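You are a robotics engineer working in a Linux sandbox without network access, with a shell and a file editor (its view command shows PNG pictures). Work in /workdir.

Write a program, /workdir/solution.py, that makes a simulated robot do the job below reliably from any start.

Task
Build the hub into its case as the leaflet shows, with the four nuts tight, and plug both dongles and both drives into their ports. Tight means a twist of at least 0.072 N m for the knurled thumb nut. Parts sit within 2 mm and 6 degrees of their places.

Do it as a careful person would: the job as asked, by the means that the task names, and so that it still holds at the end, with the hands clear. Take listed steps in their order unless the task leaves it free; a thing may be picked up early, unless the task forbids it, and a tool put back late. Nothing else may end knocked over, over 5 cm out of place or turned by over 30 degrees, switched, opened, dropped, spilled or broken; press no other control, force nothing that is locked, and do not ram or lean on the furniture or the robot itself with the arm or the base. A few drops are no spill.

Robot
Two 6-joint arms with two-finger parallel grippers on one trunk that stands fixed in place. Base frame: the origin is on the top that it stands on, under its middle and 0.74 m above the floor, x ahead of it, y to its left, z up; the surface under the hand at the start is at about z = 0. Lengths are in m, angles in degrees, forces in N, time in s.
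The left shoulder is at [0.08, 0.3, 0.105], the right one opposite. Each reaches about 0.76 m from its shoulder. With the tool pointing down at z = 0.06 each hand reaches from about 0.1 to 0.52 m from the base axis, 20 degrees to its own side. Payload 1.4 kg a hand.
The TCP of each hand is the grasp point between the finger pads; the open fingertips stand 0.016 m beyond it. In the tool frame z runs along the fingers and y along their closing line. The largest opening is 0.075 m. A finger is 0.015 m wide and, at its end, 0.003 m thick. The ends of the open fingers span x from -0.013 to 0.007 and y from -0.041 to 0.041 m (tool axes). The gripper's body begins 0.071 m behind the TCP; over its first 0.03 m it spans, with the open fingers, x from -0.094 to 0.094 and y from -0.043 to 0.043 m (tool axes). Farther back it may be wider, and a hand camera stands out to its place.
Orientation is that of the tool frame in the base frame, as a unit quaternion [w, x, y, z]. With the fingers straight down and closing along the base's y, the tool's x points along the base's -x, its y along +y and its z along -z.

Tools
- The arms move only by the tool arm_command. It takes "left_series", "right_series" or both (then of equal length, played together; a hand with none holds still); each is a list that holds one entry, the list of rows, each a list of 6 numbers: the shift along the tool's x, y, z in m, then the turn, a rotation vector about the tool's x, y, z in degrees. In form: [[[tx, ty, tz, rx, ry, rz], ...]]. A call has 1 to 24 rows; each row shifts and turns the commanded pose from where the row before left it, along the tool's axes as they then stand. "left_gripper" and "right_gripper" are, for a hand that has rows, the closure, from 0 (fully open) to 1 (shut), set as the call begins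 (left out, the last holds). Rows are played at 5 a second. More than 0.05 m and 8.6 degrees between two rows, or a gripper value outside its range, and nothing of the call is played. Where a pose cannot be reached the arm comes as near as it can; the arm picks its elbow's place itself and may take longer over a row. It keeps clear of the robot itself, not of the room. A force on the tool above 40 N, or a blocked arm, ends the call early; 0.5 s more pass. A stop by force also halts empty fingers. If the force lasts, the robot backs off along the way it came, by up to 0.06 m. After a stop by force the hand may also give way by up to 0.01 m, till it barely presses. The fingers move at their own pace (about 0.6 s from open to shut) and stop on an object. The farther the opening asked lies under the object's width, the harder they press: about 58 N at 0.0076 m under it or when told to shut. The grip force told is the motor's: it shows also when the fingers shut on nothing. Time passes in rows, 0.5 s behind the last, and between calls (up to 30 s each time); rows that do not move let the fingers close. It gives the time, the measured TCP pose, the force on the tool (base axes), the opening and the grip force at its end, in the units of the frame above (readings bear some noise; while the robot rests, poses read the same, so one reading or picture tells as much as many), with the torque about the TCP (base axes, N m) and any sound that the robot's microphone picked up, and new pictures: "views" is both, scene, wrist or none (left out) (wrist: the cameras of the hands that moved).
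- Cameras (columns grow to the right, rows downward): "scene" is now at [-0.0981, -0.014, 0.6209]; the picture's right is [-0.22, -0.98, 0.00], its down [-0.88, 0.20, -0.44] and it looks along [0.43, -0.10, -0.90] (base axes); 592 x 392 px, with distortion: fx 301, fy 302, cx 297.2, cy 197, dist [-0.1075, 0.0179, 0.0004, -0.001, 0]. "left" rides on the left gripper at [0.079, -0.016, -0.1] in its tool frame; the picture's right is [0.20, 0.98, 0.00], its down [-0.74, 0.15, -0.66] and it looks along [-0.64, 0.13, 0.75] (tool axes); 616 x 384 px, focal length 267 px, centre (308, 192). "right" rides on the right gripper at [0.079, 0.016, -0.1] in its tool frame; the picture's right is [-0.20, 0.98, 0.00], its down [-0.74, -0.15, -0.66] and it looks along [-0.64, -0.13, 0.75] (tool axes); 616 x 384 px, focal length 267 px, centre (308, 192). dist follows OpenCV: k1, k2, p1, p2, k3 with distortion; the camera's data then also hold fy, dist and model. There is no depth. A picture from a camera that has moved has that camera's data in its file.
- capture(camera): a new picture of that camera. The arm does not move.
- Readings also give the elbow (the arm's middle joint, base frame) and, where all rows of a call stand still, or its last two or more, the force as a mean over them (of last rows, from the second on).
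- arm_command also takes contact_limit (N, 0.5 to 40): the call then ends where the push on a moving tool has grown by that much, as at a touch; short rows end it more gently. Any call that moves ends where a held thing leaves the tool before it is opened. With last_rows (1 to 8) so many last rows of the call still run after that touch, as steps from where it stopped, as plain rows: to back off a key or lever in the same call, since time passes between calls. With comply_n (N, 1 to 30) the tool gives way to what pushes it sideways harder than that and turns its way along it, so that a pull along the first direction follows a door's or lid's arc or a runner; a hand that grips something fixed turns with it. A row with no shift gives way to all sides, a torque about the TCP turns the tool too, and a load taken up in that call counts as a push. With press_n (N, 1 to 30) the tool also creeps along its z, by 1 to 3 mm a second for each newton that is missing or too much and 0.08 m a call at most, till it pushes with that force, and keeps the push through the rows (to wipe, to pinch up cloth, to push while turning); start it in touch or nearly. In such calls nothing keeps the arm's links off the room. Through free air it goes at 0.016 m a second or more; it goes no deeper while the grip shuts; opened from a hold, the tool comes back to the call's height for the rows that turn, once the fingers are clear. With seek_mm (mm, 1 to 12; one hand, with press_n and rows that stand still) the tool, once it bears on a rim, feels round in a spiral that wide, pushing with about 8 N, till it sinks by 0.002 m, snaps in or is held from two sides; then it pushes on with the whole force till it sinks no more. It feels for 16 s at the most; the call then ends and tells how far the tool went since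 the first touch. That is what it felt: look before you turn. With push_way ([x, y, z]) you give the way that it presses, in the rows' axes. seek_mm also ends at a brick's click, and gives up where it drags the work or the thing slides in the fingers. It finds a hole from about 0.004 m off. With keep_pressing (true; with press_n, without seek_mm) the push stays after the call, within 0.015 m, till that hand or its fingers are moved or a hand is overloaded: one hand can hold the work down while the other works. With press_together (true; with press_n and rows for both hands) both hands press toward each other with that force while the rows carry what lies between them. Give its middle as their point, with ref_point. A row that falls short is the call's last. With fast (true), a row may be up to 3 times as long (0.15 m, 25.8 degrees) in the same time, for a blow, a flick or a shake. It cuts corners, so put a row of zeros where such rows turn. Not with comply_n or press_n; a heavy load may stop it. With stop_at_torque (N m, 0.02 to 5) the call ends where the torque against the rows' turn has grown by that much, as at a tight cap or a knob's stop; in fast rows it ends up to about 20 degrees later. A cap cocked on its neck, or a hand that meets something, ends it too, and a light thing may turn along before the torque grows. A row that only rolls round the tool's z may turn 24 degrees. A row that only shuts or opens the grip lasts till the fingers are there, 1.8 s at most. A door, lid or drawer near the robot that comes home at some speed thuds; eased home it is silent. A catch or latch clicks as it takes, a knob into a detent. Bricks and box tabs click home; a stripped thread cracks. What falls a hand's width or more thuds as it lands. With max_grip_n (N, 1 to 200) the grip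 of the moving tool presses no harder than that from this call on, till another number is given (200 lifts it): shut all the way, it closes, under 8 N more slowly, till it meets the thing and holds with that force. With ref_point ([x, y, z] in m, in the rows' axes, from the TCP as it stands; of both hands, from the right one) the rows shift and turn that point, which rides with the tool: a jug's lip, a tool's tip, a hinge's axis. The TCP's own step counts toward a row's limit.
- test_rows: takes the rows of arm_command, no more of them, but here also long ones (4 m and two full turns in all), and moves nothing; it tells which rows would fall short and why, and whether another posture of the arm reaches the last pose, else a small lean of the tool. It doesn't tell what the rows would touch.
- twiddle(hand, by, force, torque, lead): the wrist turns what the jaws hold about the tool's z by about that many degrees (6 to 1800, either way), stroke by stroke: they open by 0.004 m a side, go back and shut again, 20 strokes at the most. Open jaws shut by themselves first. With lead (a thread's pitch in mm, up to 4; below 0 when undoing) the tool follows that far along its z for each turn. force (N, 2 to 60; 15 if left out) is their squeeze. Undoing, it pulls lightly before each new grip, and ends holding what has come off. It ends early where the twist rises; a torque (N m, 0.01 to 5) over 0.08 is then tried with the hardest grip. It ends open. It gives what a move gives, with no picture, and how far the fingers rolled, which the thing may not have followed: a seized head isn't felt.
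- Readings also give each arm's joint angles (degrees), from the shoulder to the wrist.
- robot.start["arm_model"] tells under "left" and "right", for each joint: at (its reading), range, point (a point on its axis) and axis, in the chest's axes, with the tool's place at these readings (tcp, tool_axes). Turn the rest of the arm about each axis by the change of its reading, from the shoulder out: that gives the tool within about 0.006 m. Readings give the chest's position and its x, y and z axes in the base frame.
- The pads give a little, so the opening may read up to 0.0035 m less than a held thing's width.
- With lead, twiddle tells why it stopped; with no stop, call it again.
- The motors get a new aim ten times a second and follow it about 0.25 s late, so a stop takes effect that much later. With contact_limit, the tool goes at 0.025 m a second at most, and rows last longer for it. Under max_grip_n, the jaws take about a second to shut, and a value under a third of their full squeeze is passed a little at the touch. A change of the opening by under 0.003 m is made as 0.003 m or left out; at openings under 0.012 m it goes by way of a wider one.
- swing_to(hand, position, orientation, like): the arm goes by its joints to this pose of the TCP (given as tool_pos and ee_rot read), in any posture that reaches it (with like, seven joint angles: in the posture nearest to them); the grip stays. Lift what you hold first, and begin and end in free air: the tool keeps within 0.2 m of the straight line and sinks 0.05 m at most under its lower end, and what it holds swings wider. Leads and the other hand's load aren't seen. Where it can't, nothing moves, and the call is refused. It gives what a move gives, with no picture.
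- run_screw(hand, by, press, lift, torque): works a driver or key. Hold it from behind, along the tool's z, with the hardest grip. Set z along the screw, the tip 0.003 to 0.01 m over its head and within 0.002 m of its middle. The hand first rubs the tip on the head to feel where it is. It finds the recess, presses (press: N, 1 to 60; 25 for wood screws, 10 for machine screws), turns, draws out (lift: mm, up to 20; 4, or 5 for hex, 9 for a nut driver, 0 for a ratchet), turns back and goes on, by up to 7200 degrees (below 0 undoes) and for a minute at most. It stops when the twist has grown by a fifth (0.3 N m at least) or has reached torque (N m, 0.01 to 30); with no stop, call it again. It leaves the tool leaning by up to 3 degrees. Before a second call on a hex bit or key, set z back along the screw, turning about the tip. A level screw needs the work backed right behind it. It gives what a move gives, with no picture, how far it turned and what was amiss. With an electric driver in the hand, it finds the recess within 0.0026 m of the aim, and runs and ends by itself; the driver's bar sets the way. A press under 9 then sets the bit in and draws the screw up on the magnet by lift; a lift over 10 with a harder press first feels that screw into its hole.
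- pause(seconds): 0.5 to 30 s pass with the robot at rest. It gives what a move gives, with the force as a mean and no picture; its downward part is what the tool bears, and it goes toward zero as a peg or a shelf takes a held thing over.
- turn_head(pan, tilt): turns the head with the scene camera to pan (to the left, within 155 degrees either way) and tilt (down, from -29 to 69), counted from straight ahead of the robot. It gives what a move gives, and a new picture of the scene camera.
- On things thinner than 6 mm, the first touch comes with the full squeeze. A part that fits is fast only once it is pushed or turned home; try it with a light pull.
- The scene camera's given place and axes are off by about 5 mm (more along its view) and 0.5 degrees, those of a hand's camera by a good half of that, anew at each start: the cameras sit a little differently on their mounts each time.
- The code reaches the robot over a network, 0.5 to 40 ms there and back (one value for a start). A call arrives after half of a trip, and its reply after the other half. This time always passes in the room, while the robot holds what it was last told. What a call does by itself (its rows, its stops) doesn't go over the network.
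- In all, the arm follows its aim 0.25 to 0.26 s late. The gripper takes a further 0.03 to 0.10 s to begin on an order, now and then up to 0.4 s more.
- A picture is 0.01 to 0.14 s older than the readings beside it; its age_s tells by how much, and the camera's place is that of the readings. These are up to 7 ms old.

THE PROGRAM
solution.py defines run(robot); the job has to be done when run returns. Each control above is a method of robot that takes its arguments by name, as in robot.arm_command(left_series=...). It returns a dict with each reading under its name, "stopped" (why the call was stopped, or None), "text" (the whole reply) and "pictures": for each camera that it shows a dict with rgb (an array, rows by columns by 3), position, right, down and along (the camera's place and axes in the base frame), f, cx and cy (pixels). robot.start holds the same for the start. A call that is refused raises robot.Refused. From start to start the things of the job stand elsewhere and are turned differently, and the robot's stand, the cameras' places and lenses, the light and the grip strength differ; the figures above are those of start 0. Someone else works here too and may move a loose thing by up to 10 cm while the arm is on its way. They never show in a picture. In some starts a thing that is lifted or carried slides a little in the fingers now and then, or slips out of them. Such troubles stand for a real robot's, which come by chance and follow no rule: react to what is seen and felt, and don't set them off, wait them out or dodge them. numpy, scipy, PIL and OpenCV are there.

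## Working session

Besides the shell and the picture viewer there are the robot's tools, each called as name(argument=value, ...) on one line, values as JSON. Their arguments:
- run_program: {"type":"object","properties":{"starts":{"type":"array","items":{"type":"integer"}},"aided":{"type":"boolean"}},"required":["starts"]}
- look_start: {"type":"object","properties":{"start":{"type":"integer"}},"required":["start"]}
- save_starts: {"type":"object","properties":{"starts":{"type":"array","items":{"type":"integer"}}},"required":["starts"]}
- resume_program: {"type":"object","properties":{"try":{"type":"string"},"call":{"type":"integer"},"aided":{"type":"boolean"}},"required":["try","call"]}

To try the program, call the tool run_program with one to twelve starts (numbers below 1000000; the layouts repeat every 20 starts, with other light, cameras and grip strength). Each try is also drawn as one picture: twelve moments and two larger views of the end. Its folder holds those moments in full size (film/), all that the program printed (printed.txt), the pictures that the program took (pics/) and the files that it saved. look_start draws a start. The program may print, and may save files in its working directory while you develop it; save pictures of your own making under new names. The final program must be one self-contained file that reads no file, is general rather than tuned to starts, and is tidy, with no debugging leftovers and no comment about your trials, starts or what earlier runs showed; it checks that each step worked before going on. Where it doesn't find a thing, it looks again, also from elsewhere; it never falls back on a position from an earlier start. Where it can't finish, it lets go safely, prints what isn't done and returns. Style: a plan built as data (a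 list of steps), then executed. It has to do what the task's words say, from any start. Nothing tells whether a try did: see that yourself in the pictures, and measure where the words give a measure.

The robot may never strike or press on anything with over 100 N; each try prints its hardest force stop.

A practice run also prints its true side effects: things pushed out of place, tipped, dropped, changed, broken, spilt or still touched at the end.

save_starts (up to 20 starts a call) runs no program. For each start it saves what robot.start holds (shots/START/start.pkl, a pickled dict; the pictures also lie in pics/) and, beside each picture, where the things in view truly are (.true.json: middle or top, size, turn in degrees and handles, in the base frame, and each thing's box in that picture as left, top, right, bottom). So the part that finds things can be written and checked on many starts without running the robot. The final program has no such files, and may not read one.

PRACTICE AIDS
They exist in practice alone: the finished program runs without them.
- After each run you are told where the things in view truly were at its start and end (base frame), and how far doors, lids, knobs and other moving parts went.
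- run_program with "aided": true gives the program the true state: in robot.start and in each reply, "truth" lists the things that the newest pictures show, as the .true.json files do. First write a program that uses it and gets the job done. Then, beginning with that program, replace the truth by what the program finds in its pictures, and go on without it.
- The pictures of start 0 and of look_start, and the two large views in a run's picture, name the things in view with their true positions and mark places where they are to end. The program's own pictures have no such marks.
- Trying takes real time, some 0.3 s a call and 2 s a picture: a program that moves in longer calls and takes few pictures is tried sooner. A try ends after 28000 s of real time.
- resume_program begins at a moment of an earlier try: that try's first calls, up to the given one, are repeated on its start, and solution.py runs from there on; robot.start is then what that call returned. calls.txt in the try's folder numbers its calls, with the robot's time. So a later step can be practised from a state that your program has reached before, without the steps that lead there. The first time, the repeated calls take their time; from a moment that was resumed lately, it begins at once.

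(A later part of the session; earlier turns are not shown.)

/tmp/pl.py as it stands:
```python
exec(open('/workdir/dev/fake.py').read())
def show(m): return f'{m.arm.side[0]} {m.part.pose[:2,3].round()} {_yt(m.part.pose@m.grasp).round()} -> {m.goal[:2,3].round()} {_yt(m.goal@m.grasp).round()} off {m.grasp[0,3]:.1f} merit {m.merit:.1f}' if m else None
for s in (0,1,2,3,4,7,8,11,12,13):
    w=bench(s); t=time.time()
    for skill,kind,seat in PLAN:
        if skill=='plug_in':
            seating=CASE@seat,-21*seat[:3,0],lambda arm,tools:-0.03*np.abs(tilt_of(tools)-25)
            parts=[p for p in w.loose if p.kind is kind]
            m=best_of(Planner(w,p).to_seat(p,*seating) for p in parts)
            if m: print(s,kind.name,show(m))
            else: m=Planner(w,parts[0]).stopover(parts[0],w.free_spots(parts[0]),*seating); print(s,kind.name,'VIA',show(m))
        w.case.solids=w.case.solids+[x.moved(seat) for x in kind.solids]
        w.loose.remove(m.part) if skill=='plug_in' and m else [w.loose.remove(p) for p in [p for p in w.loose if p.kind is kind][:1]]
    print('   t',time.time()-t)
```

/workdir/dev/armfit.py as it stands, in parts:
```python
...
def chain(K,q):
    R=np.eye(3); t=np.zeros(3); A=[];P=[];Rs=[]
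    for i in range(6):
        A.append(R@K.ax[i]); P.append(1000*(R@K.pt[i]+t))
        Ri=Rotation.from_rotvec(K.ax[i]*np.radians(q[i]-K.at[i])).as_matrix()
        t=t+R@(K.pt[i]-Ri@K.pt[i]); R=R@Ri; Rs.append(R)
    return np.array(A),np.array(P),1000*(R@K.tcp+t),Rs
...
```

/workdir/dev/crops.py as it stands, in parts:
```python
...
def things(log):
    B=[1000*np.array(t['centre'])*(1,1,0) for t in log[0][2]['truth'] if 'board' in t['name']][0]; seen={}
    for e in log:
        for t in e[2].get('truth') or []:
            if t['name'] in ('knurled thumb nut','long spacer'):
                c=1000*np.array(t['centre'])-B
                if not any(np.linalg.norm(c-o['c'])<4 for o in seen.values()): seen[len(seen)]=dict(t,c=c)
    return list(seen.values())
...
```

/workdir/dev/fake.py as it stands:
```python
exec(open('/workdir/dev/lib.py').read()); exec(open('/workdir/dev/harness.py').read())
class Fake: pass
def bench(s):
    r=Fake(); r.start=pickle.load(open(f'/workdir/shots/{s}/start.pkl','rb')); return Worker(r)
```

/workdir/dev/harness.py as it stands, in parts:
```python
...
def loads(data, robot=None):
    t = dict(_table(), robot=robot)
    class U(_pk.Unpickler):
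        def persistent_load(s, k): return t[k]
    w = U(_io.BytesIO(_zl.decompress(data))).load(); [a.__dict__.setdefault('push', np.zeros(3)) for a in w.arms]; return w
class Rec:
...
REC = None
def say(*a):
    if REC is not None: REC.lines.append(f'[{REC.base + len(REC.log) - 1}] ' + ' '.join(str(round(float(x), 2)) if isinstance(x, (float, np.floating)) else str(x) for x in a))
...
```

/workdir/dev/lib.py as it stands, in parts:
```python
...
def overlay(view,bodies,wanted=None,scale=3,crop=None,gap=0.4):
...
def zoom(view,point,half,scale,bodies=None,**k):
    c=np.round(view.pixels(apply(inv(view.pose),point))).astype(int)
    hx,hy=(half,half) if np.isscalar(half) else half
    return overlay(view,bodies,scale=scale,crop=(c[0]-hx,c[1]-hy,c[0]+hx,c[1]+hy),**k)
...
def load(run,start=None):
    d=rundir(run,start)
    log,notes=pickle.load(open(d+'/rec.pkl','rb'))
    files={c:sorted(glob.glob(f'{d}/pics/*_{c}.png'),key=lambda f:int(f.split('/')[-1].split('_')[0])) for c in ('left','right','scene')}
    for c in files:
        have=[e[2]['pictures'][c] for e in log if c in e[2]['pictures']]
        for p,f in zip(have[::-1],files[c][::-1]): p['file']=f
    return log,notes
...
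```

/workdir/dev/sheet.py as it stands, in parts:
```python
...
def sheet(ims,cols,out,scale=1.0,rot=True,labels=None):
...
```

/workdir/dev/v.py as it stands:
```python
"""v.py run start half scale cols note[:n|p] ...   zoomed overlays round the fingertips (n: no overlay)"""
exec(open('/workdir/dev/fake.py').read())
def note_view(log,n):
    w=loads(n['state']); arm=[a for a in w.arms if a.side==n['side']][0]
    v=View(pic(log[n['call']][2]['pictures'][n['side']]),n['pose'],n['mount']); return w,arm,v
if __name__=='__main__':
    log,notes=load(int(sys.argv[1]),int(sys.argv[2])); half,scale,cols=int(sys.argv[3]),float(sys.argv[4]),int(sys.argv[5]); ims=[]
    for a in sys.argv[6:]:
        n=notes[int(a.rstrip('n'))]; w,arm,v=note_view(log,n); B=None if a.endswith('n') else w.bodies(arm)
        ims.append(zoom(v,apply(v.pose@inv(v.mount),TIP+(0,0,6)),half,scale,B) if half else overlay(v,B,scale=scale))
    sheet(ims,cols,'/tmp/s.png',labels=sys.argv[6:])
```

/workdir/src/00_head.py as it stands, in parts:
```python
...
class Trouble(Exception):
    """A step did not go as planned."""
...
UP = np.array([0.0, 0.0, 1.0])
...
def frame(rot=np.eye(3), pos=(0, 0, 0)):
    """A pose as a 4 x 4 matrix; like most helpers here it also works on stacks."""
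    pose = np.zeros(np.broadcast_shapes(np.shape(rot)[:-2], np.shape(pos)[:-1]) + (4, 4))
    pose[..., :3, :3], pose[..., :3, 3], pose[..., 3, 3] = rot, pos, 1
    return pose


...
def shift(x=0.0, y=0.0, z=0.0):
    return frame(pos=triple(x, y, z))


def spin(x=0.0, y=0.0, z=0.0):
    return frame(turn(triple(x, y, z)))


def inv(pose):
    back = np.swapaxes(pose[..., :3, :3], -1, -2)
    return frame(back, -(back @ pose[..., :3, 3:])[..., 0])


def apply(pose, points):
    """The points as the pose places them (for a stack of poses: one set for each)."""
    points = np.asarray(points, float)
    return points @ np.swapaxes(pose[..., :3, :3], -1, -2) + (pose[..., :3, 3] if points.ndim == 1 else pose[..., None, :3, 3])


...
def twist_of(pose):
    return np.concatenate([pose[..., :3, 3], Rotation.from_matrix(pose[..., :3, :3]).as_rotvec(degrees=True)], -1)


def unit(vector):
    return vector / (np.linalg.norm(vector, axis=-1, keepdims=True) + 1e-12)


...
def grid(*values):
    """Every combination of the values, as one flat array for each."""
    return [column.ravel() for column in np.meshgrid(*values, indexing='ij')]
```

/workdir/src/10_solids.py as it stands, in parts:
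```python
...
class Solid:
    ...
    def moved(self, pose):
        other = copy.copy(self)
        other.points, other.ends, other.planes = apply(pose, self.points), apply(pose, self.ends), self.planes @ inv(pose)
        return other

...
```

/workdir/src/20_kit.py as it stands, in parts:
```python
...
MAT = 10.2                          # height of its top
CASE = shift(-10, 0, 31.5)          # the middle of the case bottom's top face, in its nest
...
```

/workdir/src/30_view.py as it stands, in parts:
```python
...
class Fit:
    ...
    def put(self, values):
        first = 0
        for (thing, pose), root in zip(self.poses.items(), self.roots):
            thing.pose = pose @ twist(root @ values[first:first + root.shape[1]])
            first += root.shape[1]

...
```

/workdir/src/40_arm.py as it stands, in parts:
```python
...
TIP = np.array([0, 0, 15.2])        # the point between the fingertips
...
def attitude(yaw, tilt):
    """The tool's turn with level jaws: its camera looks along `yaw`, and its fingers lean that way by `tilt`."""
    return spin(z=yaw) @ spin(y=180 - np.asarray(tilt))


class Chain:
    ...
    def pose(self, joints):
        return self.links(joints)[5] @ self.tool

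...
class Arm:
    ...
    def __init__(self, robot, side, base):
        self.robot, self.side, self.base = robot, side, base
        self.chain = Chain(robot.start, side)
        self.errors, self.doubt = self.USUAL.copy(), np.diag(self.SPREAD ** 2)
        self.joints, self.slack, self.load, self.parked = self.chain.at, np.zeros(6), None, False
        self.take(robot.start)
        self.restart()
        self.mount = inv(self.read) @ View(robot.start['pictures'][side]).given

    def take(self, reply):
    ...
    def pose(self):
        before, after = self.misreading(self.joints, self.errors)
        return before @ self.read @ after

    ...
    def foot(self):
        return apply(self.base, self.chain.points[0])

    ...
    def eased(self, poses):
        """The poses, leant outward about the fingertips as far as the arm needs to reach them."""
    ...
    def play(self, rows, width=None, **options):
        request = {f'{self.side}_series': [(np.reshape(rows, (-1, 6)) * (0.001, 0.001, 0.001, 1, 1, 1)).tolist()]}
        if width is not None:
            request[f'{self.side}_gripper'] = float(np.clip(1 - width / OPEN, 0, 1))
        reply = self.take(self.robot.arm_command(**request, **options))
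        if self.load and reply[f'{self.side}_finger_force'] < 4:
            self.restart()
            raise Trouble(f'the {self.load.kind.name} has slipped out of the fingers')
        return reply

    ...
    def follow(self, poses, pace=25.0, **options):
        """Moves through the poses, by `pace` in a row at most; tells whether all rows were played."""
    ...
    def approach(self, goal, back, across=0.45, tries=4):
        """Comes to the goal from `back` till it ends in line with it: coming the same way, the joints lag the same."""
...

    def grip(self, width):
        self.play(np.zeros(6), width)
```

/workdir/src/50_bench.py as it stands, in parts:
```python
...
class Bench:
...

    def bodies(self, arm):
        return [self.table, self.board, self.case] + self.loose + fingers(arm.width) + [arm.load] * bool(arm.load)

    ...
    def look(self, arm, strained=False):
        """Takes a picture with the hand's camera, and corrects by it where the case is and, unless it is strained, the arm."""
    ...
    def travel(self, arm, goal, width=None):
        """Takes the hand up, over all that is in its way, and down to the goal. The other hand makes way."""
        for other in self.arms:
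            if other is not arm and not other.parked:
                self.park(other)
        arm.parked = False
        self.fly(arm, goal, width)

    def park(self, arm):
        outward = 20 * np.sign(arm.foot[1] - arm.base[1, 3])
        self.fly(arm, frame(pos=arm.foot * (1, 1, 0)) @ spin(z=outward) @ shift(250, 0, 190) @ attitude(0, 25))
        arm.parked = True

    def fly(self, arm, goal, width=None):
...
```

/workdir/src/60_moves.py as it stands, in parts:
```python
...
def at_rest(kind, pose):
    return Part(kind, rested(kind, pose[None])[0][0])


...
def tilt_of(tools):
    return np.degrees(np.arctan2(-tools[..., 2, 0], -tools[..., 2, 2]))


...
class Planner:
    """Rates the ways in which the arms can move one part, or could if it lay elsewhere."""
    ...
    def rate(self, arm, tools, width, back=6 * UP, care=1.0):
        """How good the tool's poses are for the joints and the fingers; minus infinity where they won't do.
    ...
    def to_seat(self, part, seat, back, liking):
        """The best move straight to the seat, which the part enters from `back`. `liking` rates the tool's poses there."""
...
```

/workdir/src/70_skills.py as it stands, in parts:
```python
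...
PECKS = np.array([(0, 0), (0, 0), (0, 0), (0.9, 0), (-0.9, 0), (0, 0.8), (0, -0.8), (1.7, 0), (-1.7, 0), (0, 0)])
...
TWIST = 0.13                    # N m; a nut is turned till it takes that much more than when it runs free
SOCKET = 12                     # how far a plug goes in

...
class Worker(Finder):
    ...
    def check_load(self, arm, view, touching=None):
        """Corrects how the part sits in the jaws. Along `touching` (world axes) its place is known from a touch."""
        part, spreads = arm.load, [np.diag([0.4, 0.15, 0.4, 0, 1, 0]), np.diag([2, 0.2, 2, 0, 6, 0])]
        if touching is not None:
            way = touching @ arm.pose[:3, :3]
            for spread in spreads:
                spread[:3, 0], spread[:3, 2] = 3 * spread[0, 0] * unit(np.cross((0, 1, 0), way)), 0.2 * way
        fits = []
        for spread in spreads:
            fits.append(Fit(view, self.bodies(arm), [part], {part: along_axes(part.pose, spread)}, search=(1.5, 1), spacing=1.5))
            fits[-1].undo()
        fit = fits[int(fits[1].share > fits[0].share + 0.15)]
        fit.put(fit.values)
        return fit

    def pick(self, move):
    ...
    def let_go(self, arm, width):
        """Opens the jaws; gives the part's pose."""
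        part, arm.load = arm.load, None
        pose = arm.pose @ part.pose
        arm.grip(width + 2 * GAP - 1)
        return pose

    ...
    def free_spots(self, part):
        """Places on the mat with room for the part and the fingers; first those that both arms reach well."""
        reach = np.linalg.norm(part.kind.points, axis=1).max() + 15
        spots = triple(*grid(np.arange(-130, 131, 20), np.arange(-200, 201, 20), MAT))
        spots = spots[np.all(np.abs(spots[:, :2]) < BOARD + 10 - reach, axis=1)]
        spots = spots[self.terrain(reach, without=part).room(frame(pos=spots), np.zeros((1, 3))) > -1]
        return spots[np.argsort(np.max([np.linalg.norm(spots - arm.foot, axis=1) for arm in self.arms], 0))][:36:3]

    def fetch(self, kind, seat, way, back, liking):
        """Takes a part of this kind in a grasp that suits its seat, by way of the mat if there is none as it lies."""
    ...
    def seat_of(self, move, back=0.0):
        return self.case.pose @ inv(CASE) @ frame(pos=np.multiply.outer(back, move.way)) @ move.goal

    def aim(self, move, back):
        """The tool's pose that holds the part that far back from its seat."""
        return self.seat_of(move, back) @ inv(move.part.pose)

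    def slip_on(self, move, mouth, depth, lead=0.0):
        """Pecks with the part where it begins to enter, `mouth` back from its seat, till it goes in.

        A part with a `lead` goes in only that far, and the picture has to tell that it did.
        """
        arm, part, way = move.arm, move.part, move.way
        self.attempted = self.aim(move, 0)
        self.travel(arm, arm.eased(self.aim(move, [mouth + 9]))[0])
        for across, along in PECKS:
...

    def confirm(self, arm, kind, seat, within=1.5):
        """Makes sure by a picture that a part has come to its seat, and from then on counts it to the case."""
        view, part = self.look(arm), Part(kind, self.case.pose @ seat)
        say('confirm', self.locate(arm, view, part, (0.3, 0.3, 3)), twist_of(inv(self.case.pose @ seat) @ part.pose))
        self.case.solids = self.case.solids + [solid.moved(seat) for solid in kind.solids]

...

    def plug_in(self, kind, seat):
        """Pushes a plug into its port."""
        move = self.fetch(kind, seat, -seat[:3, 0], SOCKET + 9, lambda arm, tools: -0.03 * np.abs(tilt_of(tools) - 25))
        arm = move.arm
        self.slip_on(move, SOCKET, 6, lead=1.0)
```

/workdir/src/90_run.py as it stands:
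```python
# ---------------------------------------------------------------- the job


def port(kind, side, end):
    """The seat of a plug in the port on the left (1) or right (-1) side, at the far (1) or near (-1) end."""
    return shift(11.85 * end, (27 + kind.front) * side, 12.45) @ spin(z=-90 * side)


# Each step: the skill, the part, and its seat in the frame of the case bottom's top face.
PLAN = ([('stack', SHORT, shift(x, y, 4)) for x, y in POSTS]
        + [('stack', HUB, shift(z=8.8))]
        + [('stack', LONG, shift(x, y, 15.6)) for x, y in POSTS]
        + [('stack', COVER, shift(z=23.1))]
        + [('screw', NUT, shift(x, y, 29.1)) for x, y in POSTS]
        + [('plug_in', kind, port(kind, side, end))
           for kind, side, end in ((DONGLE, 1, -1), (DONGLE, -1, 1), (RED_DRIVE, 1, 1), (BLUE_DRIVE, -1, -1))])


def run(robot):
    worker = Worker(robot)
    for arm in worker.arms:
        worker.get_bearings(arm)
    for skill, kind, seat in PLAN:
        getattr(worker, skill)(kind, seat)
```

```bash
cd /workdir; python - <<'E'
import re
p='src/40_arm.py'; s=open(p).read()
s=s.replace("""        self.robot, self.side, self.base = robot, side, base
""","""        self.robot, self.side, self.base = robot, side, base
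        self.sign = 1 if side == 'left' else -1
""")
s=s.replace("""    def grip(self, width):
""","""    def press(self, goal, force):
        \"\"\"Makes for the goal, and pushes with the force (N, world axes) besides.\"\"\"
        self.push = force
        self.follow([goal] * 2, pace=2.5)

    def relax(self):
        self.press(self.pose, np.zeros(3))

    def grip(self, width):
""")
s=s.replace("""        reply = self.take(self.robot.arm_command(**request, **options))
""","""        reply = self.take(self.robot.arm_command(**request, **options))
        self.heard += str(reply.get('heard', ''))
""")
s=s.replace("""        self.joints, self.slack, self.load, self.parked = self.chain.at, np.zeros(6), None, False
""","""        self.joints, self.slack, self.load, self.parked, self.heard = self.chain.at, np.zeros(6), None, False, ''
""")
open(p,'w').write(s)
p='src/50_bench.py'; s=open(p).read()
s=s.replace("""        outward = 20 * np.sign(arm.foot[1] - arm.base[1, 3])
        self.fly(arm, frame(pos=arm.foot * (1, 1, 0)) @ spin(z=outward) @""","""        self.fly(arm, frame(pos=arm.foot * (1, 1, 0)) @ spin(z=20 * arm.sign) @""")
open(p,'w').write(s)
p='src/70_skills.py'; s=open(p).read()
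s=s.replace("SOCKET = 12                     # how far a plug goes in","SOCKET = 9.5                    # how far a plug goes in\nPUSHES = np.arange(2, 25, 2.5)  # N; a plug is pushed ever harder till it snaps home\nBRACE = 18                      # N with which the other hand holds the board down meanwhile")
a=s.index("    def slip_on("); b=s.index("    def confirm(")
s=s[:a]+'''    def line_ups(self, move, mouth):
        """Lines the part up where it begins to enter, `mouth` back from its seat, again and again with small side steps."""
        arm = move.arm
        for across, along in PECKS:
            arm.follow([self.aim(move, mouth + 5)], pace=3)
            self.check_load(arm, self.look(arm))
            jaws = arm.pose[:3, 1]
            aside = frame(pos=along * jaws + across * np.cross(move.way, jaws))
            arm.approach(aside @ self.aim(move, mouth + 3), 5 * move.way)
            say('   peck', across, along)
            yield aside
        raise Trouble(f'the {move.part.kind.name} does not go in')

    def slip_on(self, move, mouth, depth, lead=0.0):
        """Pecks at the posts with the part till it goes on. One with a `lead` goes on only that far, as a picture has to tell."""
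        arm, part = move.arm, move.part
        self.travel(arm, arm.eased(self.aim(move, [mouth + 9]))[0])
        for aside in self.line_ups(move, mouth):
            arm.follow([aside @ self.aim(move, mouth - depth)] * 2, pace=1.5)
            miss = arm.miss(self.aim(move, mouth))
            say('   pecked', miss, arm.force)
            if not lead and miss[2] > min(5.5, mouth - 2) and np.linalg.norm(miss[:2]) < 2.5:
                return
            if miss[2] < 5 and part.kind.is_round:
                view = self.look(arm, strained=True)
                self.check_load(arm, view)
                tool = view.pose @ inv(arm.mount)
                placed = tool @ part.pose
                off = (self.seat_of(move, mouth - lead) - placed)[:3, 3]
                say('   blocked', off, np.cross(unit((placed - view.pose)[:3, 3]), off))
                if lead and np.linalg.norm(np.cross(unit((placed - view.pose)[:3, 3]), off)) < 0.55:
                    part.pose = inv(tool) @ frame(pos=off) @ placed
                    return
                part.pose = inv(tool) @ shift(z=off[2] + lead - 0.3) @ placed
                self.check_load(arm, view, touching=UP)

'''+s[b:]
a=s.index("    def plug_in(")
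s=s[:a]+'''    def brace(self, arm):
        """Presses the board down near the edge on the arm's own side, so that a push does not slide it."""
        x, y, yaws, tilts = grid(np.arange(-120, 121, 30), (170, 200), (-30, 0, 30), (0, 15))
        tools = shift(x, y * arm.sign, MAT) @ attitude(yaws, tilts) @ frame(pos=-TIP)
        merits = Planner(self, None).rate(arm, shift(z=2) @ tools, 20) + 0.05 * y - 0.01 * np.abs(x)
        arm.parked, goal = False, tools[merits.argmax()]
        self.fly(arm, shift(z=15) @ goal, width=0)
        arm.follow([shift(z=-2) @ goal] * 2, pace=2.5)
        arm.press(goal, -BRACE * UP)
        say('braced', goal[:3, 3], arm.miss(goal), arm.force)

    def plug_in(self, kind, seat):
        """Pushes a plug into its port till it snaps home; a share of the push goes down, so that the case does not tip."""
        way = -seat[:3, 0]
        move = self.fetch(kind, seat, way, SOCKET + 9,
                          lambda arm, tools: -0.03 * np.abs(tilt_of(tools) - 25) - np.where(arm.sign * way[1] > 0, 0, np.inf))
        arm, helper = move.arm, self.other(move.arm)
        self.travel(arm, self.aim(move, SOCKET + 9))
        self.brace(helper)
        for aside in self.line_ups(move, SOCKET):
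            arm.heard = ''
            arm.follow([aside @ self.aim(move, SOCKET - 3)] * 2, pace=1.5)
            for force in PUSHES:
                arm.press(aside @ self.aim(move, 2), -force * (way + 0.25 * UP))
                depth = arm.miss(self.aim(move, SOCKET)) @ way
                say('   push', force, depth, twist_of(inv(self.seat_of(move, SOCKET)) @ arm.pose @ move.part.pose), arm.force, arm.heard, REC.log[-1][2][helper.side + '_wrist_force'])
                if 'snap' in arm.heard or (force > 9 and depth < 0.5):
                    break
            arm.relax()
            if 'snap' in arm.heard or depth > SOCKET - 2:
                break
        self.let_go(arm, move.width)
        for hand in (arm, helper):
            hand.relax()
            hand.follow(hand.eased(shift(z=[8, 20]) @ hand.pose), pace=5)
        self.confirm(arm, kind, seat)
'''
s=s.replace("""        fit.put(fit.values)
        return fit
""","""        fit.put(fit.values * (fit.share > 0.3))
        return fit
""")
open(p,'w').write(s)
p='src/50_bench.py'; s=open(p).read()
s=s.replace("""        for other in self.arms:
            if other is not arm and not other.parked:
                self.park(other)
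""","""        if not self.other(arm).parked:
            self.park(self.other(arm))
""")
s=s.replace("""    def bodies(self, arm):
""","""    def other(self, arm):
        return self.arms[arm is self.arms[0]]

    def bodies(self, arm):
""")
open(p,'w').write(s)
p='src/90_run.py'; s=open(p).read()
s=s.replace("(27 + kind.front) * side","(39 - SOCKET + kind.front) * side")
open(p,'w').write(s)
p='dev/harness.py'; s=open(p).read()
s=s.replace("[a.__dict__.setdefault('push', np.zeros(3)) for a in w.arms]; return w","[a.__dict__.setdefault(k, v) for a in w.arms for k, v in dict(push=np.zeros(3), heard='', sign=1 if a.side == 'left' else -1).items()]; return w")
open(p,'w').write(s)
E
sed -i 's/seating=CASE@seat,-21\*seat\[:3,0\],lambda arm,tools:-0.03\*np.abs(tilt_of(tools)-25)/seating=CASE@seat,-18.5*seat[:3,0],lambda arm,tools:-0.03*np.abs(tilt_of(tools)-25)-np.where(arm.sign*seat[1,0]<0,0,np.inf)/' /tmp/pl.py; OMP_NUM_THREADS=1 python /tmp/pl.py | grep -v '  t ' | cut -c1-120; echo "FIRST = 14" > /tmp/x.py; dev/resume.sh 20 7 12 18 dev/x_truthfind.py /tmp/x.py
```

```text
0 dongle l [ 70. 110.] [-0. 34.] -> [-22.  42.] [-90.  34.] off -5.7 merit -5.2
0 dongle r [  70. -110.] [-0. 34.] -> [  2. -42.] [90. 34.] off -5.7 merit -7.2
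0 red drive l [  46. -155.] [-0. 25.] -> [ 2. 66.] [-90.  25.] off -4.1 merit -5.1
0 blue drive VIA l [ 46. 155.] [-0. 10.] -> [ 90. -40.] [-0. 10.] off -1.6 merit -7.1
1 dongle l [ 70. 110.] [-0. 34.] -> [-22.  42.] [-90.  34.] off -5.7 merit -5.7
1 dongle r [  70. -110.] [-0. 34.] -> [  2. -42.] [90. 34.] off -5.7 merit -9.5
1 red drive l [  46. -155.] [-0. 25.] -> [ 2. 66.] [-90.  25.] off -4.1 merit -5.3
1 blue drive VIA None
2 dongle l [ 70. 110.] [-0. 34.] -> [-22.  42.] [-90.  34.] off -5.7 merit -7.0
2 dongle r [  70. -110.] [-0. 34.] -> [  2. -42.] [90. 34.] off -5.7 merit -5.4
2 red drive VIA r [  46. -155.] [-0. 10.] -> [90. 40.] [30. 10.] off -1.6 merit -7.5
2 blue drive r [ 46. 155.] [-0. 25.] -> [-22. -66.] [90. 25.] off -4.1 merit -4.5
3 dongle l [ 70. 110.] [-0. 34.] -> [-22.  42.] [-90.  34.] off -5.7 merit -8.4
3 dongle r [  70. -110.] [-0. 34.] -> [  2. -42.] [90. 34.] off -5.7 merit -6.5
3 red drive VIA None
3 blue drive r [ 46. 155.] [-0. 25.] -> [-22. -66.] [90. 25.] off -4.1 merit -5.5
4 dongle l [ 70. 110.] [-0. 34.] -> [-22.  42.] [-90.  34.] off -5.7 merit -6.5
4 dongle r [  70. -110.] [-0. 34.] -> [  2. -42.] [90. 34.] off -5.7 merit -8.5
4 red drive l [  46. -155.] [-0. 30.] -> [ 2. 66.] [-90.  30.] off -5.0 merit -6.5
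4 blue drive VIA l [ 46. 155.] [-0. 15.] -> [ 90. -40.] [-60.  15.] off -2.4 merit -11.9
7 dongle l [ 70. 110.] [-0. 34.] -> [-22.  42.] [-90.  34.] off -5.7 merit -7.5
7 dongle r [  70. -110.] [-0. 34.] -> [  2. -42.] [90. 34.] off -5.7 merit -7.3
7 red drive VIA r [  46. -155.] [-0. 15.] -> [90. 40.] [60. 15.] off -2.4 merit -10.2
7 blue drive r [ 46. 155.] [-0. 34.] -> [-22. -66.] [90. 34.] off -5.7 merit -6.7
8 dongle l [ 70. 110.] [-0. 34.] -> [-22.  42.] [-90.  34.] off -5.7 merit -4.3
8 dongle r [  70. -110.] [-0. 34.] -> [  2. -42.] [90. 34.] off -5.7 merit -8.1
8 red drive l [  46. -155.] [-0. 25.] -> [ 2. 66.] [-90.  25.] off -4.1 merit -3.9
8 blue drive VIA l [ 46. 155.] [-0. 10.] -> [ 90. -40.] [-60.  10.] off -1.6 merit -7.8
11 dongle l [ 70. 110.] [-0. 34.] -> [-22.  42.] [-90.  34.] off -5.7 merit -6.1
11 dongle r [  70. -110.] [-0. 34.] -> [  2. -42.] [90. 34.] off -5.7 merit -4.3
11 red drive VIA r [  46. -155.] [-0. 10.] -> [90. 40.] [-0. 10.] off -1.6 merit -5.8
11 blue drive r [ 46. 155.] [-0. 25.] -> [-22. -66.] [90. 25.] off -4.1 merit -3.5
12 dongle l [ 70. 110.] [-0. 34.] -> [-22.  42.] [-90.  34.] off -5.7 merit -4.4
12 dongle r [  70. -110.] [-0. 34.] -> [  2. -42.] [90. 34.] off -5.7 merit -6.1
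12 red drive l [  46. -155.] [-0. 25.] -> [ 2. 66.] [-90.  25.] off -4.1 merit -4.3
12 blue drive r [ 46. 155.] [-0. 38.] -> [-22. -66.] [90. 38.] off -6.4 merit -6.0
13 dongle l [ 70. 110.] [-0. 34.] -> [-22.  42.] [-90.  34.] off -5.7 merit -9.3
13 dongle r [  70. -110.] [-0. 34.] -> [  2. -42.] [90. 34.] off -5.7 merit -6.0
13 red drive VIA None
13 blue drive r [ 46. 155.] [-0. 25.] -> [-22. -66.] [90. 25.] off -4.1 merit -4.8
1502 solution.py
try 020_start7 call 538
```

```bash
cd /workdir; cat > /tmp/pl2.py <<'E'
exec(open('/workdir/dev/fake.py').read())
for s,idx in ((1,17),(3,16),(13,16)):
    w=bench(s)
    for skill,kind,seat in PLAN[:idx]:
        w.case.solids=w.case.solids+[x.moved(seat) for x in kind.solids]
        [w.loose.remove(p) for p in [p for p in w.loose if p.kind is kind][:1]]
    skill,kind,seat=PLAN[idx]; part=[p for p in w.loose if p.kind is kind][0]; pl=Planner(w,part)
    print(s,'spots',w.free_spots(part)[:,:2].tolist())
    for own in (1,0):
      seating=CASE@seat,-18.5*seat[:3,0],lambda arm,tools:-0.03*np.abs(tilt_of(tools)-25)-np.where((arm.sign*seat[1,0]<0)==own,0,np.inf)
      for spot in ((90,40),(90,-40),(90,0),(-100,0),(-100,50),(-100,-50)):
        r=[pl.to_seat(at_rest(kind,shift(*spot,15)@spin(z=y)),*seating) for y in range(-90,91,30)]
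        print(own,spot,[round(m.merit,1) if m else None for m in r])
E
OMP_NUM_THREADS=1 python /tmp/pl2.py
```

```text
1 spots [[90.0, -40.0]]
1 (90, 40) [None, None, None, None, None, None, None]
1 (90, -40) [None, None, None, None, None, None, None]
1 (90, 0) [None, None, None, None, None, None, None]
1 (-100, 0) [None, np.float64(-7.7), np.float64(-6.0), np.float64(-5.9), np.float64(-5.8), np.float64(-5.8), np.float64(-5.8)]
1 (-100, 50) [None, None, np.float64(-7.0), np.float64(-7.2), None, None, None]
1 (-100, -50) [None, np.float64(-6.5), np.float64(-5.5), np.float64(-5.5), np.float64(-5.4), np.float64(-5.4), np.float64(-5.4)]
0 (90, 40) [np.float64(-5.2), None, None, None, None, np.float64(-4.9), np.float64(-4.8)]
0 (90, -40) [np.float64(-7.0), None, None, None, np.float64(-6.2), np.float64(-5.2), np.float64(-5.2)]
0 (90, 0) [np.float64(-5.8), None, None, None, np.float64(-6.8), np.float64(-5.0), np.float64(-5.0)]
0 (-100, 0) [None, None, None, None, np.float64(-3.8), np.float64(-3.7), np.float64(-3.6)]
0 (-100, 50) [np.float64(-5.3), None, None, None, np.float64(-3.7), np.float64(-3.5), np.float64(-3.5)]
0 (-100, -50) [None, None, None, None, np.float64(-4.0), np.float64(-4.0), np.float64(-3.9)]
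3 spots [[90.0, 40.0]]
1 (90, 40) [None, None, None, None, None, None, None]
1 (90, -40) [None, None, None, None, None, None, None]
1 (90, 0) [None, None, None, None, None, None, None]
1 (-100, 0) [np.float64(-5.5), np.float64(-5.4), np.float64(-5.5), np.float64(-5.5), np.float64(-5.6), np.float64(-6.6), None]
1 (-100, 50) [np.float64(-5.1), np.float64(-5.1), np.float64(-5.1), np.float64(-5.2), np.float64(-5.2), np.float64(-5.8), None]
1 (-100, -50) [np.float64(-5.9), np.float64(-5.9), np.float64(-5.9), np.float64(-6.0), np.float64(-6.0), np.float64(-8.5), None]
0 (90, 40) [np.float64(-7.2), np.float64(-7.0), np.float64(-7.2), None, None, None, None]
0 (90, -40) [np.float64(-6.0), np.float64(-6.0), None, None, None, None, np.float64(-6.8)]
0 (90, 0) [np.float64(-6.2), np.float64(-6.2), np.float64(-7.7), None, None, None, np.float64(-8.2)]
0 (-100, 0) [np.float64(-4.8), np.float64(-4.9), np.float64(-4.9), None, None, None, None]
0 (-100, 50) [np.float64(-5.1), np.float64(-5.2), np.float64(-5.2), None, None, None, None]
0 (-100, -50) [np.float64(-4.6), np.float64(-4.7), np.float64(-4.7), None, None, None, None]
13 spots [[90.0, 40.0]]
1 (90, 40) [None, None, None, None, None, None, None]
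1 (90, -40) [None, None, None, None, None, None, None]
1 (90, 0) [None, None, None, None, None, None, None]
1 (-100, 0) [np.float64(-6.7), np.float64(-6.7), np.float64(-6.7), np.float64(-6.8), np.float64(-6.9), None, None]
1 (-100, 50) [np.float64(-6.3), np.float64(-6.3), np.float64(-6.3), np.float64(-6.4), np.float64(-6.4), np.float64(-7.5), None]
1 (-100, -50) [None, None, None, None, np.float64(-8.3), None, None]
0 (90, 40) [np.float64(-5.4), np.float64(-5.4), np.float64(-6.5), None, None, None, np.float64(-6.6)]
0 (90, -40) [np.float64(-5.0), np.float64(-5.1), None, None, None, None, np.float64(-5.3)]
0 (90, 0) [np.float64(-5.2), np.float64(-5.2), None, None, None, None, np.float64(-5.9)]
0 (-100, 0) [np.float64(-3.9), np.float64(-3.9), np.float64(-4.0), None, None, None, None]
0 (-100, 50) [np.float64(-4.1), np.float64(-4.2), np.float64(-4.2), None, None, None, None]
0 (-100, -50) [np.float64(-3.7), np.float64(-3.7), np.float64(-4.0), None, None, None, np.float64(-5.0)]
```

resume_program(try="020_start7", call=538, aided=true)

```text
start 7: the program ran to its end; ended at 1420 s after 174 calls; force stops 0; side effects: none; picture: runs/026_start7/film.png
truly, at the start (base frame, m): soldered hub middle [0.371, 0.13, 0.028], turned -90.0 degrees; case cover middle [0.371, -0.14, 0.026], turned -90.0 degrees; knurled thumb nut middle [0.451, 0.207, 0.015], turned -100.0 degrees; short dongle middle [0.449, 0.105, 0.023], turned -90.0 degrees; long drive middle [0.437, -0.16, 0.023], turned -90.0 degrees; short dongle middle [0.449, -0.115, 0.023], turned -90.0 degrees; long drive middle [0.437, 0.15, 0.023], turned -90.0 degrees; yellow towel middle [0.361, 0.381, 0.022], its own corners [[0.413, 0.492, 0.007], [0.317, 0.48, 0.001], [0.3, 0.423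, 0.009], [0.439, 0.289, 0.001]], 20% lying open; teal t-shirt middle [0.318, -0.579, 0.046], its own corners (two of the hem, then the upper outer ends) [[0.219, -0.536, 0.002], [0.251, -0.555, 0.001], [0.221, -0.619, 0.03], [0.221, -0.604, 0.004]], the middle of its top edge [0.376, -0.6, 0.078], 12% lying open; case bottom middle [0.361, -0.005, 0.043], turned -90.0 degrees; case kit board middle [0.371, -0.005, 0.015], turned -90.0 degrees; hub case leaflet middle [0.643, -0.021, 0.133], turned -89.0 degrees
truly, at the end (base frame, m): soldered hub middle [0.361, -0.009, 0.044], turned -90.0 degrees; case cover middle [0.361, -0.009, 0.055], turned -90.0 degrees; long spacer middle [0.384, -0.033, 0.047], turned 20.0 degrees; short spacer middle [0.338, -0.033, 0.036], turned -136.0 degrees; long spacer middle [0.384, 0.014, 0.047], turned -112.0 degrees; long spacer middle [0.338, 0.014, 0.047], turned 4.0 degrees; long spacer middle [0.338, -0.032, 0.047], turned -84.0 degrees; knurled thumb nut middle [0.379, 0.038, 0.015], turned 65.0 degrees; knurled thumb nut middle [0.338, 0.014, 0.061], turned 128.0 degrees; knurled thumb nut middle [0.406, 0.003, 0.015], turned -61.0 degrees; knurled thumb nut middle [0.338, -0.033, 0.061], turned -156.0 degrees; short dongle middle [0.349, 0.025, 0.044], turned 180.0 degrees; long drive middle [0.373, 0.037, 0.044], turned 180.0 degrees; short dongle middle [0.373, -0.043, 0.044], turned 0.0 degrees; long drive middle [0.349, -0.055, 0.045], turned 0.0 degrees; case bottom middle [0.361, -0.009, 0.043], turned -90.0 degrees
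[712] CHECKPOINT 18
[712] cpu 7.34
```

```bash
cd /workdir; grep -v "look\|grip\|approached" runs/026_start7/log.txt | cut -c1-170 | head -90
```

```text
[538] CHECKPOINT 14
[538] STEP 14 plug_in dongle [-11.85  41.5   12.45]
[538]   pick dongle left [ 70.  110.   22.5] lean 0.0 yaw,tilt [-0. 38.] -> [-21.85  41.5   43.95] [-90.  38.] merit -7.63
[540]     locate dongle note 1 True share 0.86 n 77 [ 70.17 109.74  22.5 ] [ 0.17 -0.26  0.    0.    0.    0.44]
[547]     load note 3 share 0.84 n 35 [ 1.42 -0.   12.25] [-0.1  -0.   -0.02  0.    0.3   0.  ]
[552] braced [  -3.93 -200.     24.88] [-2.59  1.11 -2.06] [ 1.09  0.91 19.6 ]
[554]     load note 5 share 0.48 n 20 [ 0.31 -0.   11.37] [ 0.32 -0.    1.38  0.   -1.51  0.  ]
[558]    peck 0.0 0.0
[560]    push 2.0 2.99 [ 3.04 -0.09  0.66 -0.12  0.77  0.57] [-0.42  3.3   1.6 ]  [0.2, -0.5, 19.7]
[561]    push 4.5 3.35 [ 3.4  -0.12  0.65 -0.22  0.88  0.46] [-0.24  5.    1.5 ]  [-0.9, -0.2, 20.6]
[562]    push 7.0 4.56 [ 4.59 -0.03  0.45 -0.43  0.66  0.38] [0.05 7.2  3.6 ]  [0.0, -0.5, 18.3]
[563]    push 9.5 5.05 [ 5.09 -0.3   0.29 -0.36  0.61  0.4 ] [0.33 9.6  2.3 ]  [-0.7, -0.2, 18.3]
[564]    ! arm_command None ['heard: snap']
[564]    push 12.0 9.39 [ 9.36 -0.12 -0.1  -0.4  -0.58 -0.14] [ 1.22 11.61  1.6 ] snap [-0.7, 0.6, 24.4]
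[571]     locate dongle note 7 False share 0.13 n 27 [-21.91  41.15  43.95] [0. 0. 0. 0. 0. 0.]
[571] confirm False [0. 0. 0. 0. 0. 0.]
[571] CHECKPOINT 15
[571] STEP 15 plug_in dongle [ 11.85 -41.5   12.45]
[571]   pick dongle right [  70.  -110.    22.5] lean 0.0 yaw,tilt [-0. 30.] -> [  1.85 -41.5   43.95] [90. 30.] merit -7.17
[574]     locate dongle note 9 True share 0.79 n 77 [  70.41 -110.01   22.5 ] [ 0.41 -0.01  0.    0.    0.   -0.71]
[580]     load note 11 share 0.8 n 52 [ 1.64  0.01 11.92] [ 0.33  0.01 -0.    0.   -0.01  0.  ]
[585] braced [ -3.41 201.97  24.88] [-0.25 -0.19 -0.48] [-0.7   0.49 18.4 ]
[587]     load note 13 share 0.64 n 50 [ 1.38  0.   11.87] [ 0.19 -0.01  0.18  0.    1.54  0.  ]
[591]    peck 0.0 0.0
[593]    push 2.0 2.75 [ 2.79 -0.28 -0.84  0.2   0.91 -0.28] [-0.28 -3.1   0.2 ]  [-0.3, -0.5, 18.6]
[594]    push 4.5 3.11 [ 3.14 -0.35 -0.8   0.12  0.93 -0.37] [ 1.03 -4.59  2.  ]  [-0.3, 0.1, 18.0]
[595]    push 7.0 4.38 [ 4.41  0.05 -1.02  0.09  0.94 -0.09] [-2.54 -8.32  1.5 ]  [-0.6, 0.5, 17.7]
[596]    push 9.5 5.25 [ 5.27  0.13 -0.99  0.19  0.7  -0.11] [-0.93 -9.81  1.8 ]  [-0.4, 1.0, 17.2]
[597]    ! arm_command None ['heard: snap']
[597]    push 12.0 10.29 [10.28  0.52 -0.9   0.36 -0.06  0.39] [  2.28 -11.68   1.4 ] snap [-1.0, -0.1, 19.2]
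[604]     locate dongle note 15 True share 0.48 n 22 [  2.54 -41.14  44.14] [-0.06 -0.25  0.19  0.    0.    0.18]
[604] confirm True [-0.06 -0.25  0.19  0.    0.    0.18]
[604] CHECKPOINT 16
[604] STEP 16 plug_in red drive [11.85 65.5  12.45]
[604]   pick red drive right [  46.  -155.    22.5] lean 0.0 yaw,tilt [-0. 10.] -> [ 90.   -40.    14.83] [30. 10.] merit -11.08
[607]     locate red drive note 17 True share 0.92 n 95 [  46.32 -154.98   22.5 ] [ 0.32  0.02  0.    0.    0.   -0.25]
[615]     load note 19 share 0.92 n 68 [-1.    0.   11.63] [ 0.57  0.   -0.    0.    0.14  0.  ]
[618]     load note 21 share 0.78 n 51 [-1.13  0.05 11.65] [0.13 0.05 0.01 0.   0.37 0.  ]
[622]   pick red drive left [ 91.88 -38.93  13.7 ] lean 0.0 yaw,tilt [-150.12  -20.  ] -> [ 1.85 65.5  43.95] [ 90. -20.] merit -7.9
[626]     locate red drive note 23 True share 0.8 n 128 [ 91.21 -39.7   13.7 ] [-0.97 -0.33  0.    0.    0.    0.  ]
[633]     load note 25 share 0.87 n 139 [-0.81 -0.24 14.37] [-0.02  0.24 -0.14 -0.    1.14  0.  ]
[639] braced [  -3.93 -200.     24.88] [-0.61 -0.27 -1.28] [ 0.9   0.61 19.7 ]
[641]     load note 27 share 0.82 n 111 [-0.79 -0.17 14.34] [ 0.02 -0.07  0.04  0.   -0.16 -0.  ]
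[645]    peck 0.0 0.0
[647]    push 2.0 0.82 [ 0.84  1.34 -1.09 -0.36  1.01  0.75] [-1.94  5.39 -0.5 ]  [1.2, 0.3, 18.2]
[648]    push 4.5 0.58 [ 0.6   1.43 -1.61 -0.64  1.3   0.75] [-1.05  7.19  2.6 ]  [0.3, -0.8, 16.3]
[649]    push 7.0 0.62 [ 0.64  1.25 -1.9  -0.68  1.35  0.92] [-0.56  8.9   1.7 ]  [1.1, 0.0, 18.5]
[650]    push 9.5 0.78 [ 0.79  1.12 -2.17 -0.69  1.38  0.87] [-2.19 12.38  2.1 ]  [0.4, -0.1, 18.7]
[651]    push 12.0 1.02 [ 1.03  0.92 -2.47 -0.54  1.42  1.01] [-0.9  14.39  2.7 ]  [1.0, -0.1, 16.8]
[652]    push 14.5 1.05 [ 1.07  0.82 -2.83 -0.79  1.53  0.93] [-2.11 15.69  2.9 ]  [0.1, 0.1, 19.3]
[653]    push 17.0 1.09 [ 1.11  0.9  -3.11 -0.7   1.64  0.95] [-1.23 18.39  3.5 ]  [0.1, 0.1, 19.3]
[654]    push 19.5 1.38 [ 1.4   0.86 -3.89 -0.64  1.58  1.07] [ 0.35 20.3   4.7 ]  [0.3, -1.1, 17.7]
[655]    push 22.0 2.31 [ 2.33  0.81 -3.96 -0.64  1.45  0.97] [-2.37 23.58  5.1 ]  [-0.2, -1.0, 21.3]
[656]    push 24.5 3.66 [ 3.67  0.67 -4.82 -0.79  1.31  0.86] [-1.68 24.59  5.2 ]  [-1.9, -0.5, 17.9]
[660]     load note 29 share 0.76 n 95 [-0.87  0.   14.12] [-0.15 -0.17  0.17  0.   -0.87 -0.  ]
[663]    peck 0.0 0.0
[665]    push 2.0 2.68 [ 2.69 -0.86 -1.67 -0.5   0.92  0.36] [-1.53  4.29 -0.7 ]  [-0.7, -0.3, 18.7]
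[666]    push 4.5 2.94 [ 2.95 -0.82 -2.42 -0.49  1.07  0.48] [0.27 4.7  4.  ]  [-0.6, 0.5, 19.2]
[667]    push 7.0 4.29 [ 4.3  -0.84 -2.3  -0.38  1.02  0.2 ] [-0.46  8.7   1.1 ]  [-0.6, -1.3, 18.2]
[668]    push 9.5 4.94 [ 4.95 -0.91 -2.67 -0.45  0.98  0.14] [ 0.23 10.3   2.5 ]  [-0.6, 0.4, 18.7]
[669]    ! arm_command None ['heard: snap']
[669]    push 12.0 9.65 [ 9.66 -1.03 -2.77 -0.25  0.34 -0.21] [-3.89 12.77  0.4 ] snap [-1.3, -0.8, 19.2]
[676]     locate red drive note 31 True share 0.84 n 74 [ 2.15 65.99 42.34] [ 0.05 -0.   -1.61  0.    0.   -0.11]
[676] confirm True [ 0.05 -0.   -1.61  0.    0.   -0.11]
[676] CHECKPOINT 17
[676] STEP 17 plug_in blue drive [-11.85 -65.5   12.45]
[676]   pick blue drive right [ 46.  155.   22.5] lean 0.0 yaw,tilt [-0. 38.] -> [-21.85 -65.5   43.95] [90. 38.] merit -6.85
[680]     locate blue drive note 33 True share 0.81 n 77 [ 45.86 155.99  22.5 ] [-0.14  0.99  0.    0.    0.    0.03]
[689]     load note 35 share 0.42 n 37 [ 0.62 -0.   11.95] [-0.66 -0.   -0.06  0.    0.07  0.  ]
[694] braced [ -3.41 201.97  24.88] [-0.3  -0.29 -0.16] [-0.6  0.2 18.4]
[696]     load note 37 share 0.68 n 34 [ 0.63 -0.01 11.94] [-0.02 -0.01  0.01  0.   -0.34  0.  ]
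[699]    peck 0.0 0.0
[701]    push 2.0 4.88 [ 4.91  0.64 -0.3   0.54  0.49 -0.36] [ 1.41 -1.69  1.6 ]  [-0.7, 0.5, 18.0]
[702]    push 4.5 5.48 [ 5.51  0.48 -0.55  0.47  0.57 -0.36] [-1.46 -6.21  2.1 ]  [-0.3, 0.8, 18.6]
[703]    push 7.0 6.25 [ 6.27  0.66 -0.94  0.43  0.48 -0.25] [-1.74 -8.21  1.2 ]  [0.1, -0.8, 18.6]
[704]    push 9.5 7.22 [ 7.24  0.67 -0.84  0.48  0.4  -0.06] [ -1.42 -10.71   1.2 ]  [-0.8, 1.2, 17.9]
[705]    ! arm_command None ['heard: snap']
[705]    push 12.0 12.52 [12.51  0.42 -0.68  0.03 -0.4   0.68] [ -0.72 -11.41   1.8 ] snap [-0.9, 1.0, 17.8]
[712]     locate blue drive note 39 True share 0.65 n 66 [-22.18 -65.18  44.57] [-0.   -0.19  0.62  0.    0.   -0.13]
[712] confirm True [-0.   -0.19  0.62  0.    0.   -0.13]
[712] CHECKPOINT 18
[712] cpu 7.34
```

```bash
cd /workdir; cat > /tmp/a.py <<'E'
exec(open('/workdir/dev/crops.py').read().split("if __name__=='__main__':\n    ims=[];labels")[0])
ims=[]
for s in (11,3):
    log,notes=load(15,s); T=things(log); print(s,len(notes),[(t['name'][:4],t['c'].astype(int).tolist(),t['tilt']) for t in T])
    best=[]
    for k,n in enumerate(notes[8:22],8):
        c=sum(1 for t in T for p in [apply(inv(n['pose']),t['c'])] if abs(p[0]/p[2])<1.05 and abs(p[1]/p[2])<0.6 and 0<p[2]<300 and t['c'][2]<9)
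        best.append((c,k))
    for c,k in sorted(best)[-2:]:
        w,arm,v=note_view(log,notes[k]); ims.append(overlay(v,None,scale=1.3))
sheet(ims,2,'/tmp/s.png')
E
OMP_NUM_THREADS=1 python /tmp/a.py
```

```text
11 10 [('long', [-157, 148, 3], 90), ('knur', [-38, -131, 15], 0), ('knur', [-28, -177, 15], 0), ('knur', [135, -192, 15], 0), ('long', [-145, 109, 16], 0), ('long', [-154, -124, 6], 0), ('knur', [-9, -79, 15], 0), ('long', [-146, -21, 16], 0)]
3 23 [('knur', [18, -53, 15], 0), ('knur', [-5, 100, 15], 0), ('long', [-94, 30, 16], 0), ('knur', [157, -163, 6], 90), ('knur', [44, 28, 15], 0), ('long', [-128, 73, 16], 0), ('long', [-190, -175, 6], 0), ('long', [-191, -57, 6], 0)]
```

View /tmp/s.png

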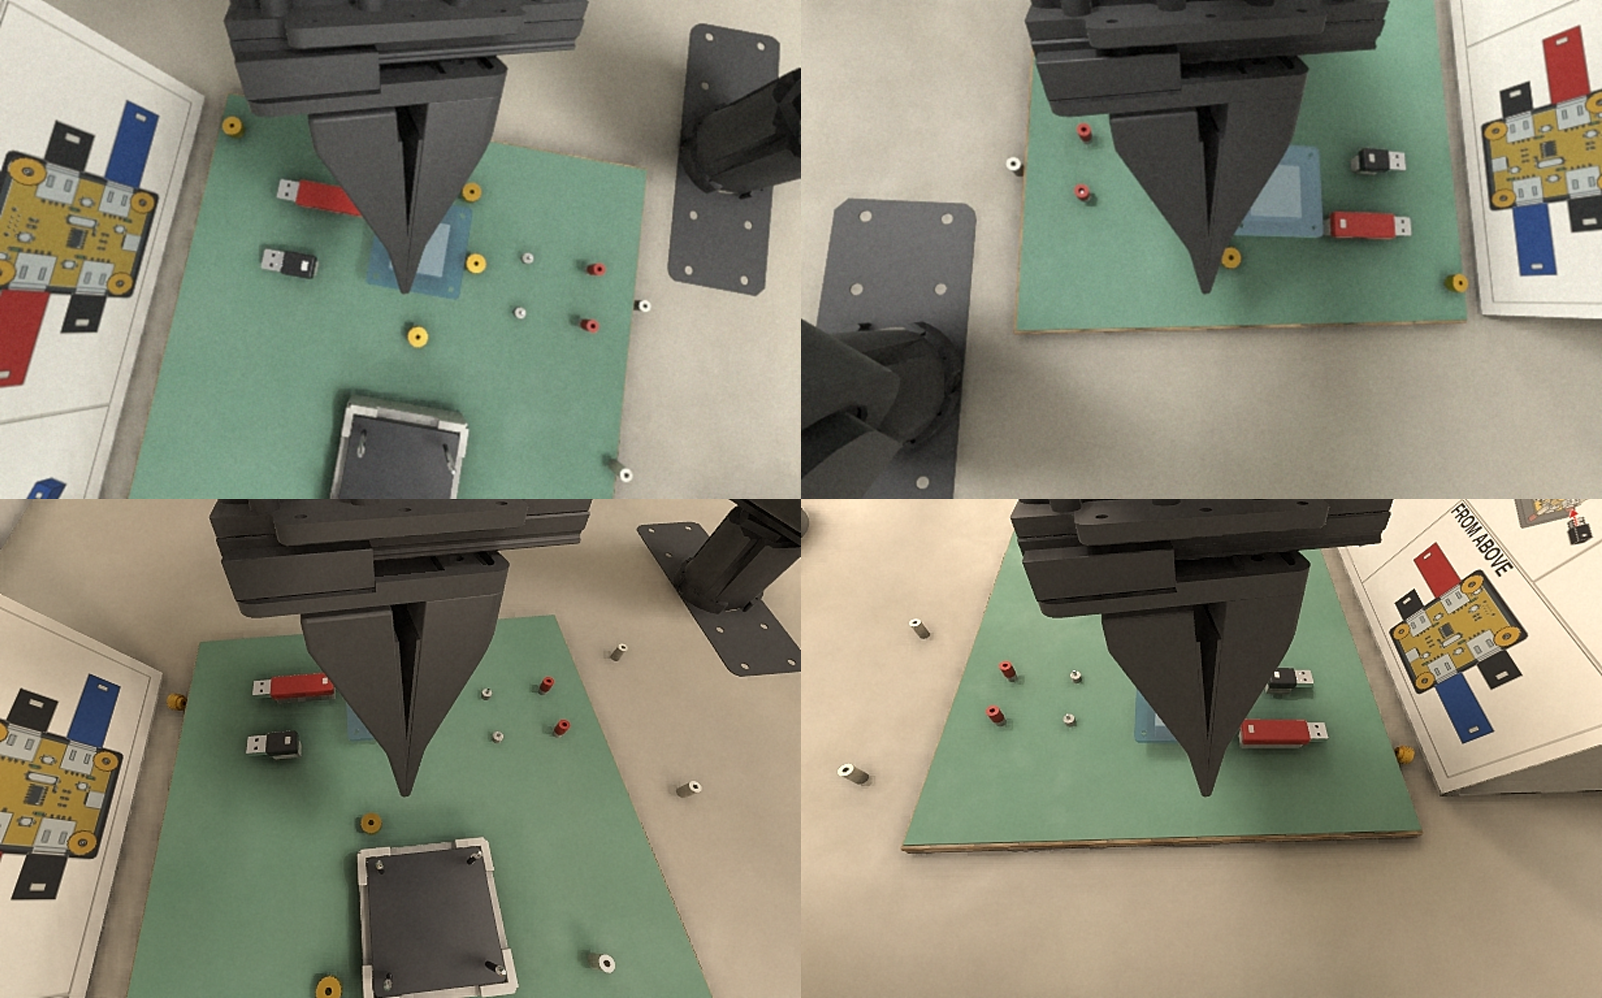

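```bash
cd /workdir; cat > /tmp/a.py <<'E'
exec(open('/workdir/dev/crops.py').read().split("if __name__=='__main__':\n    ims=[];labels")[0])
ims=[];labels=[]
for s in (1,3,5,9,11,13):
    log,notes=load(15,s); print(s,len(notes))
    for t in things(log):
        if t['tilt']<10 and (t['c'][2]>9 or s!=3): continue
        d=[(np.linalg.norm(n['pose'][:3,3]-t['c']),k) for k,n in enumerate(notes) for p in [apply(inv(n['pose']),t['c'])] if abs(p[0]/p[2])<1.05 and abs(p[1]/p[2])<0.6 and p[2]>0 and (abs(p[0]/p[2])>0.8*p[1]/p[2]+0.2)]
        for dist,k in sorted(d)[:3]:
            w,arm,v=note_view(log,notes[k]); h=int(3600/dist); ims.append(zoom(v,t['c'],h,80/h)); labels.append(f"{s} {t['tilt']} d{dist:.0f}")
sheet(ims,9,'/tmp/s.png',labels=labels)
E
OMP_NUM_THREADS=1 python /tmp/a.py; tail -3 runs/015_start11/log.txt | cut -c1-200
```

```text
1 25
3 23
5 25
9 25
11 10
13 24
[45]   TROUBLE in fly : the right arm did not get through
[45] ENDED the right arm did not get through
[45] cpu 2.29
```

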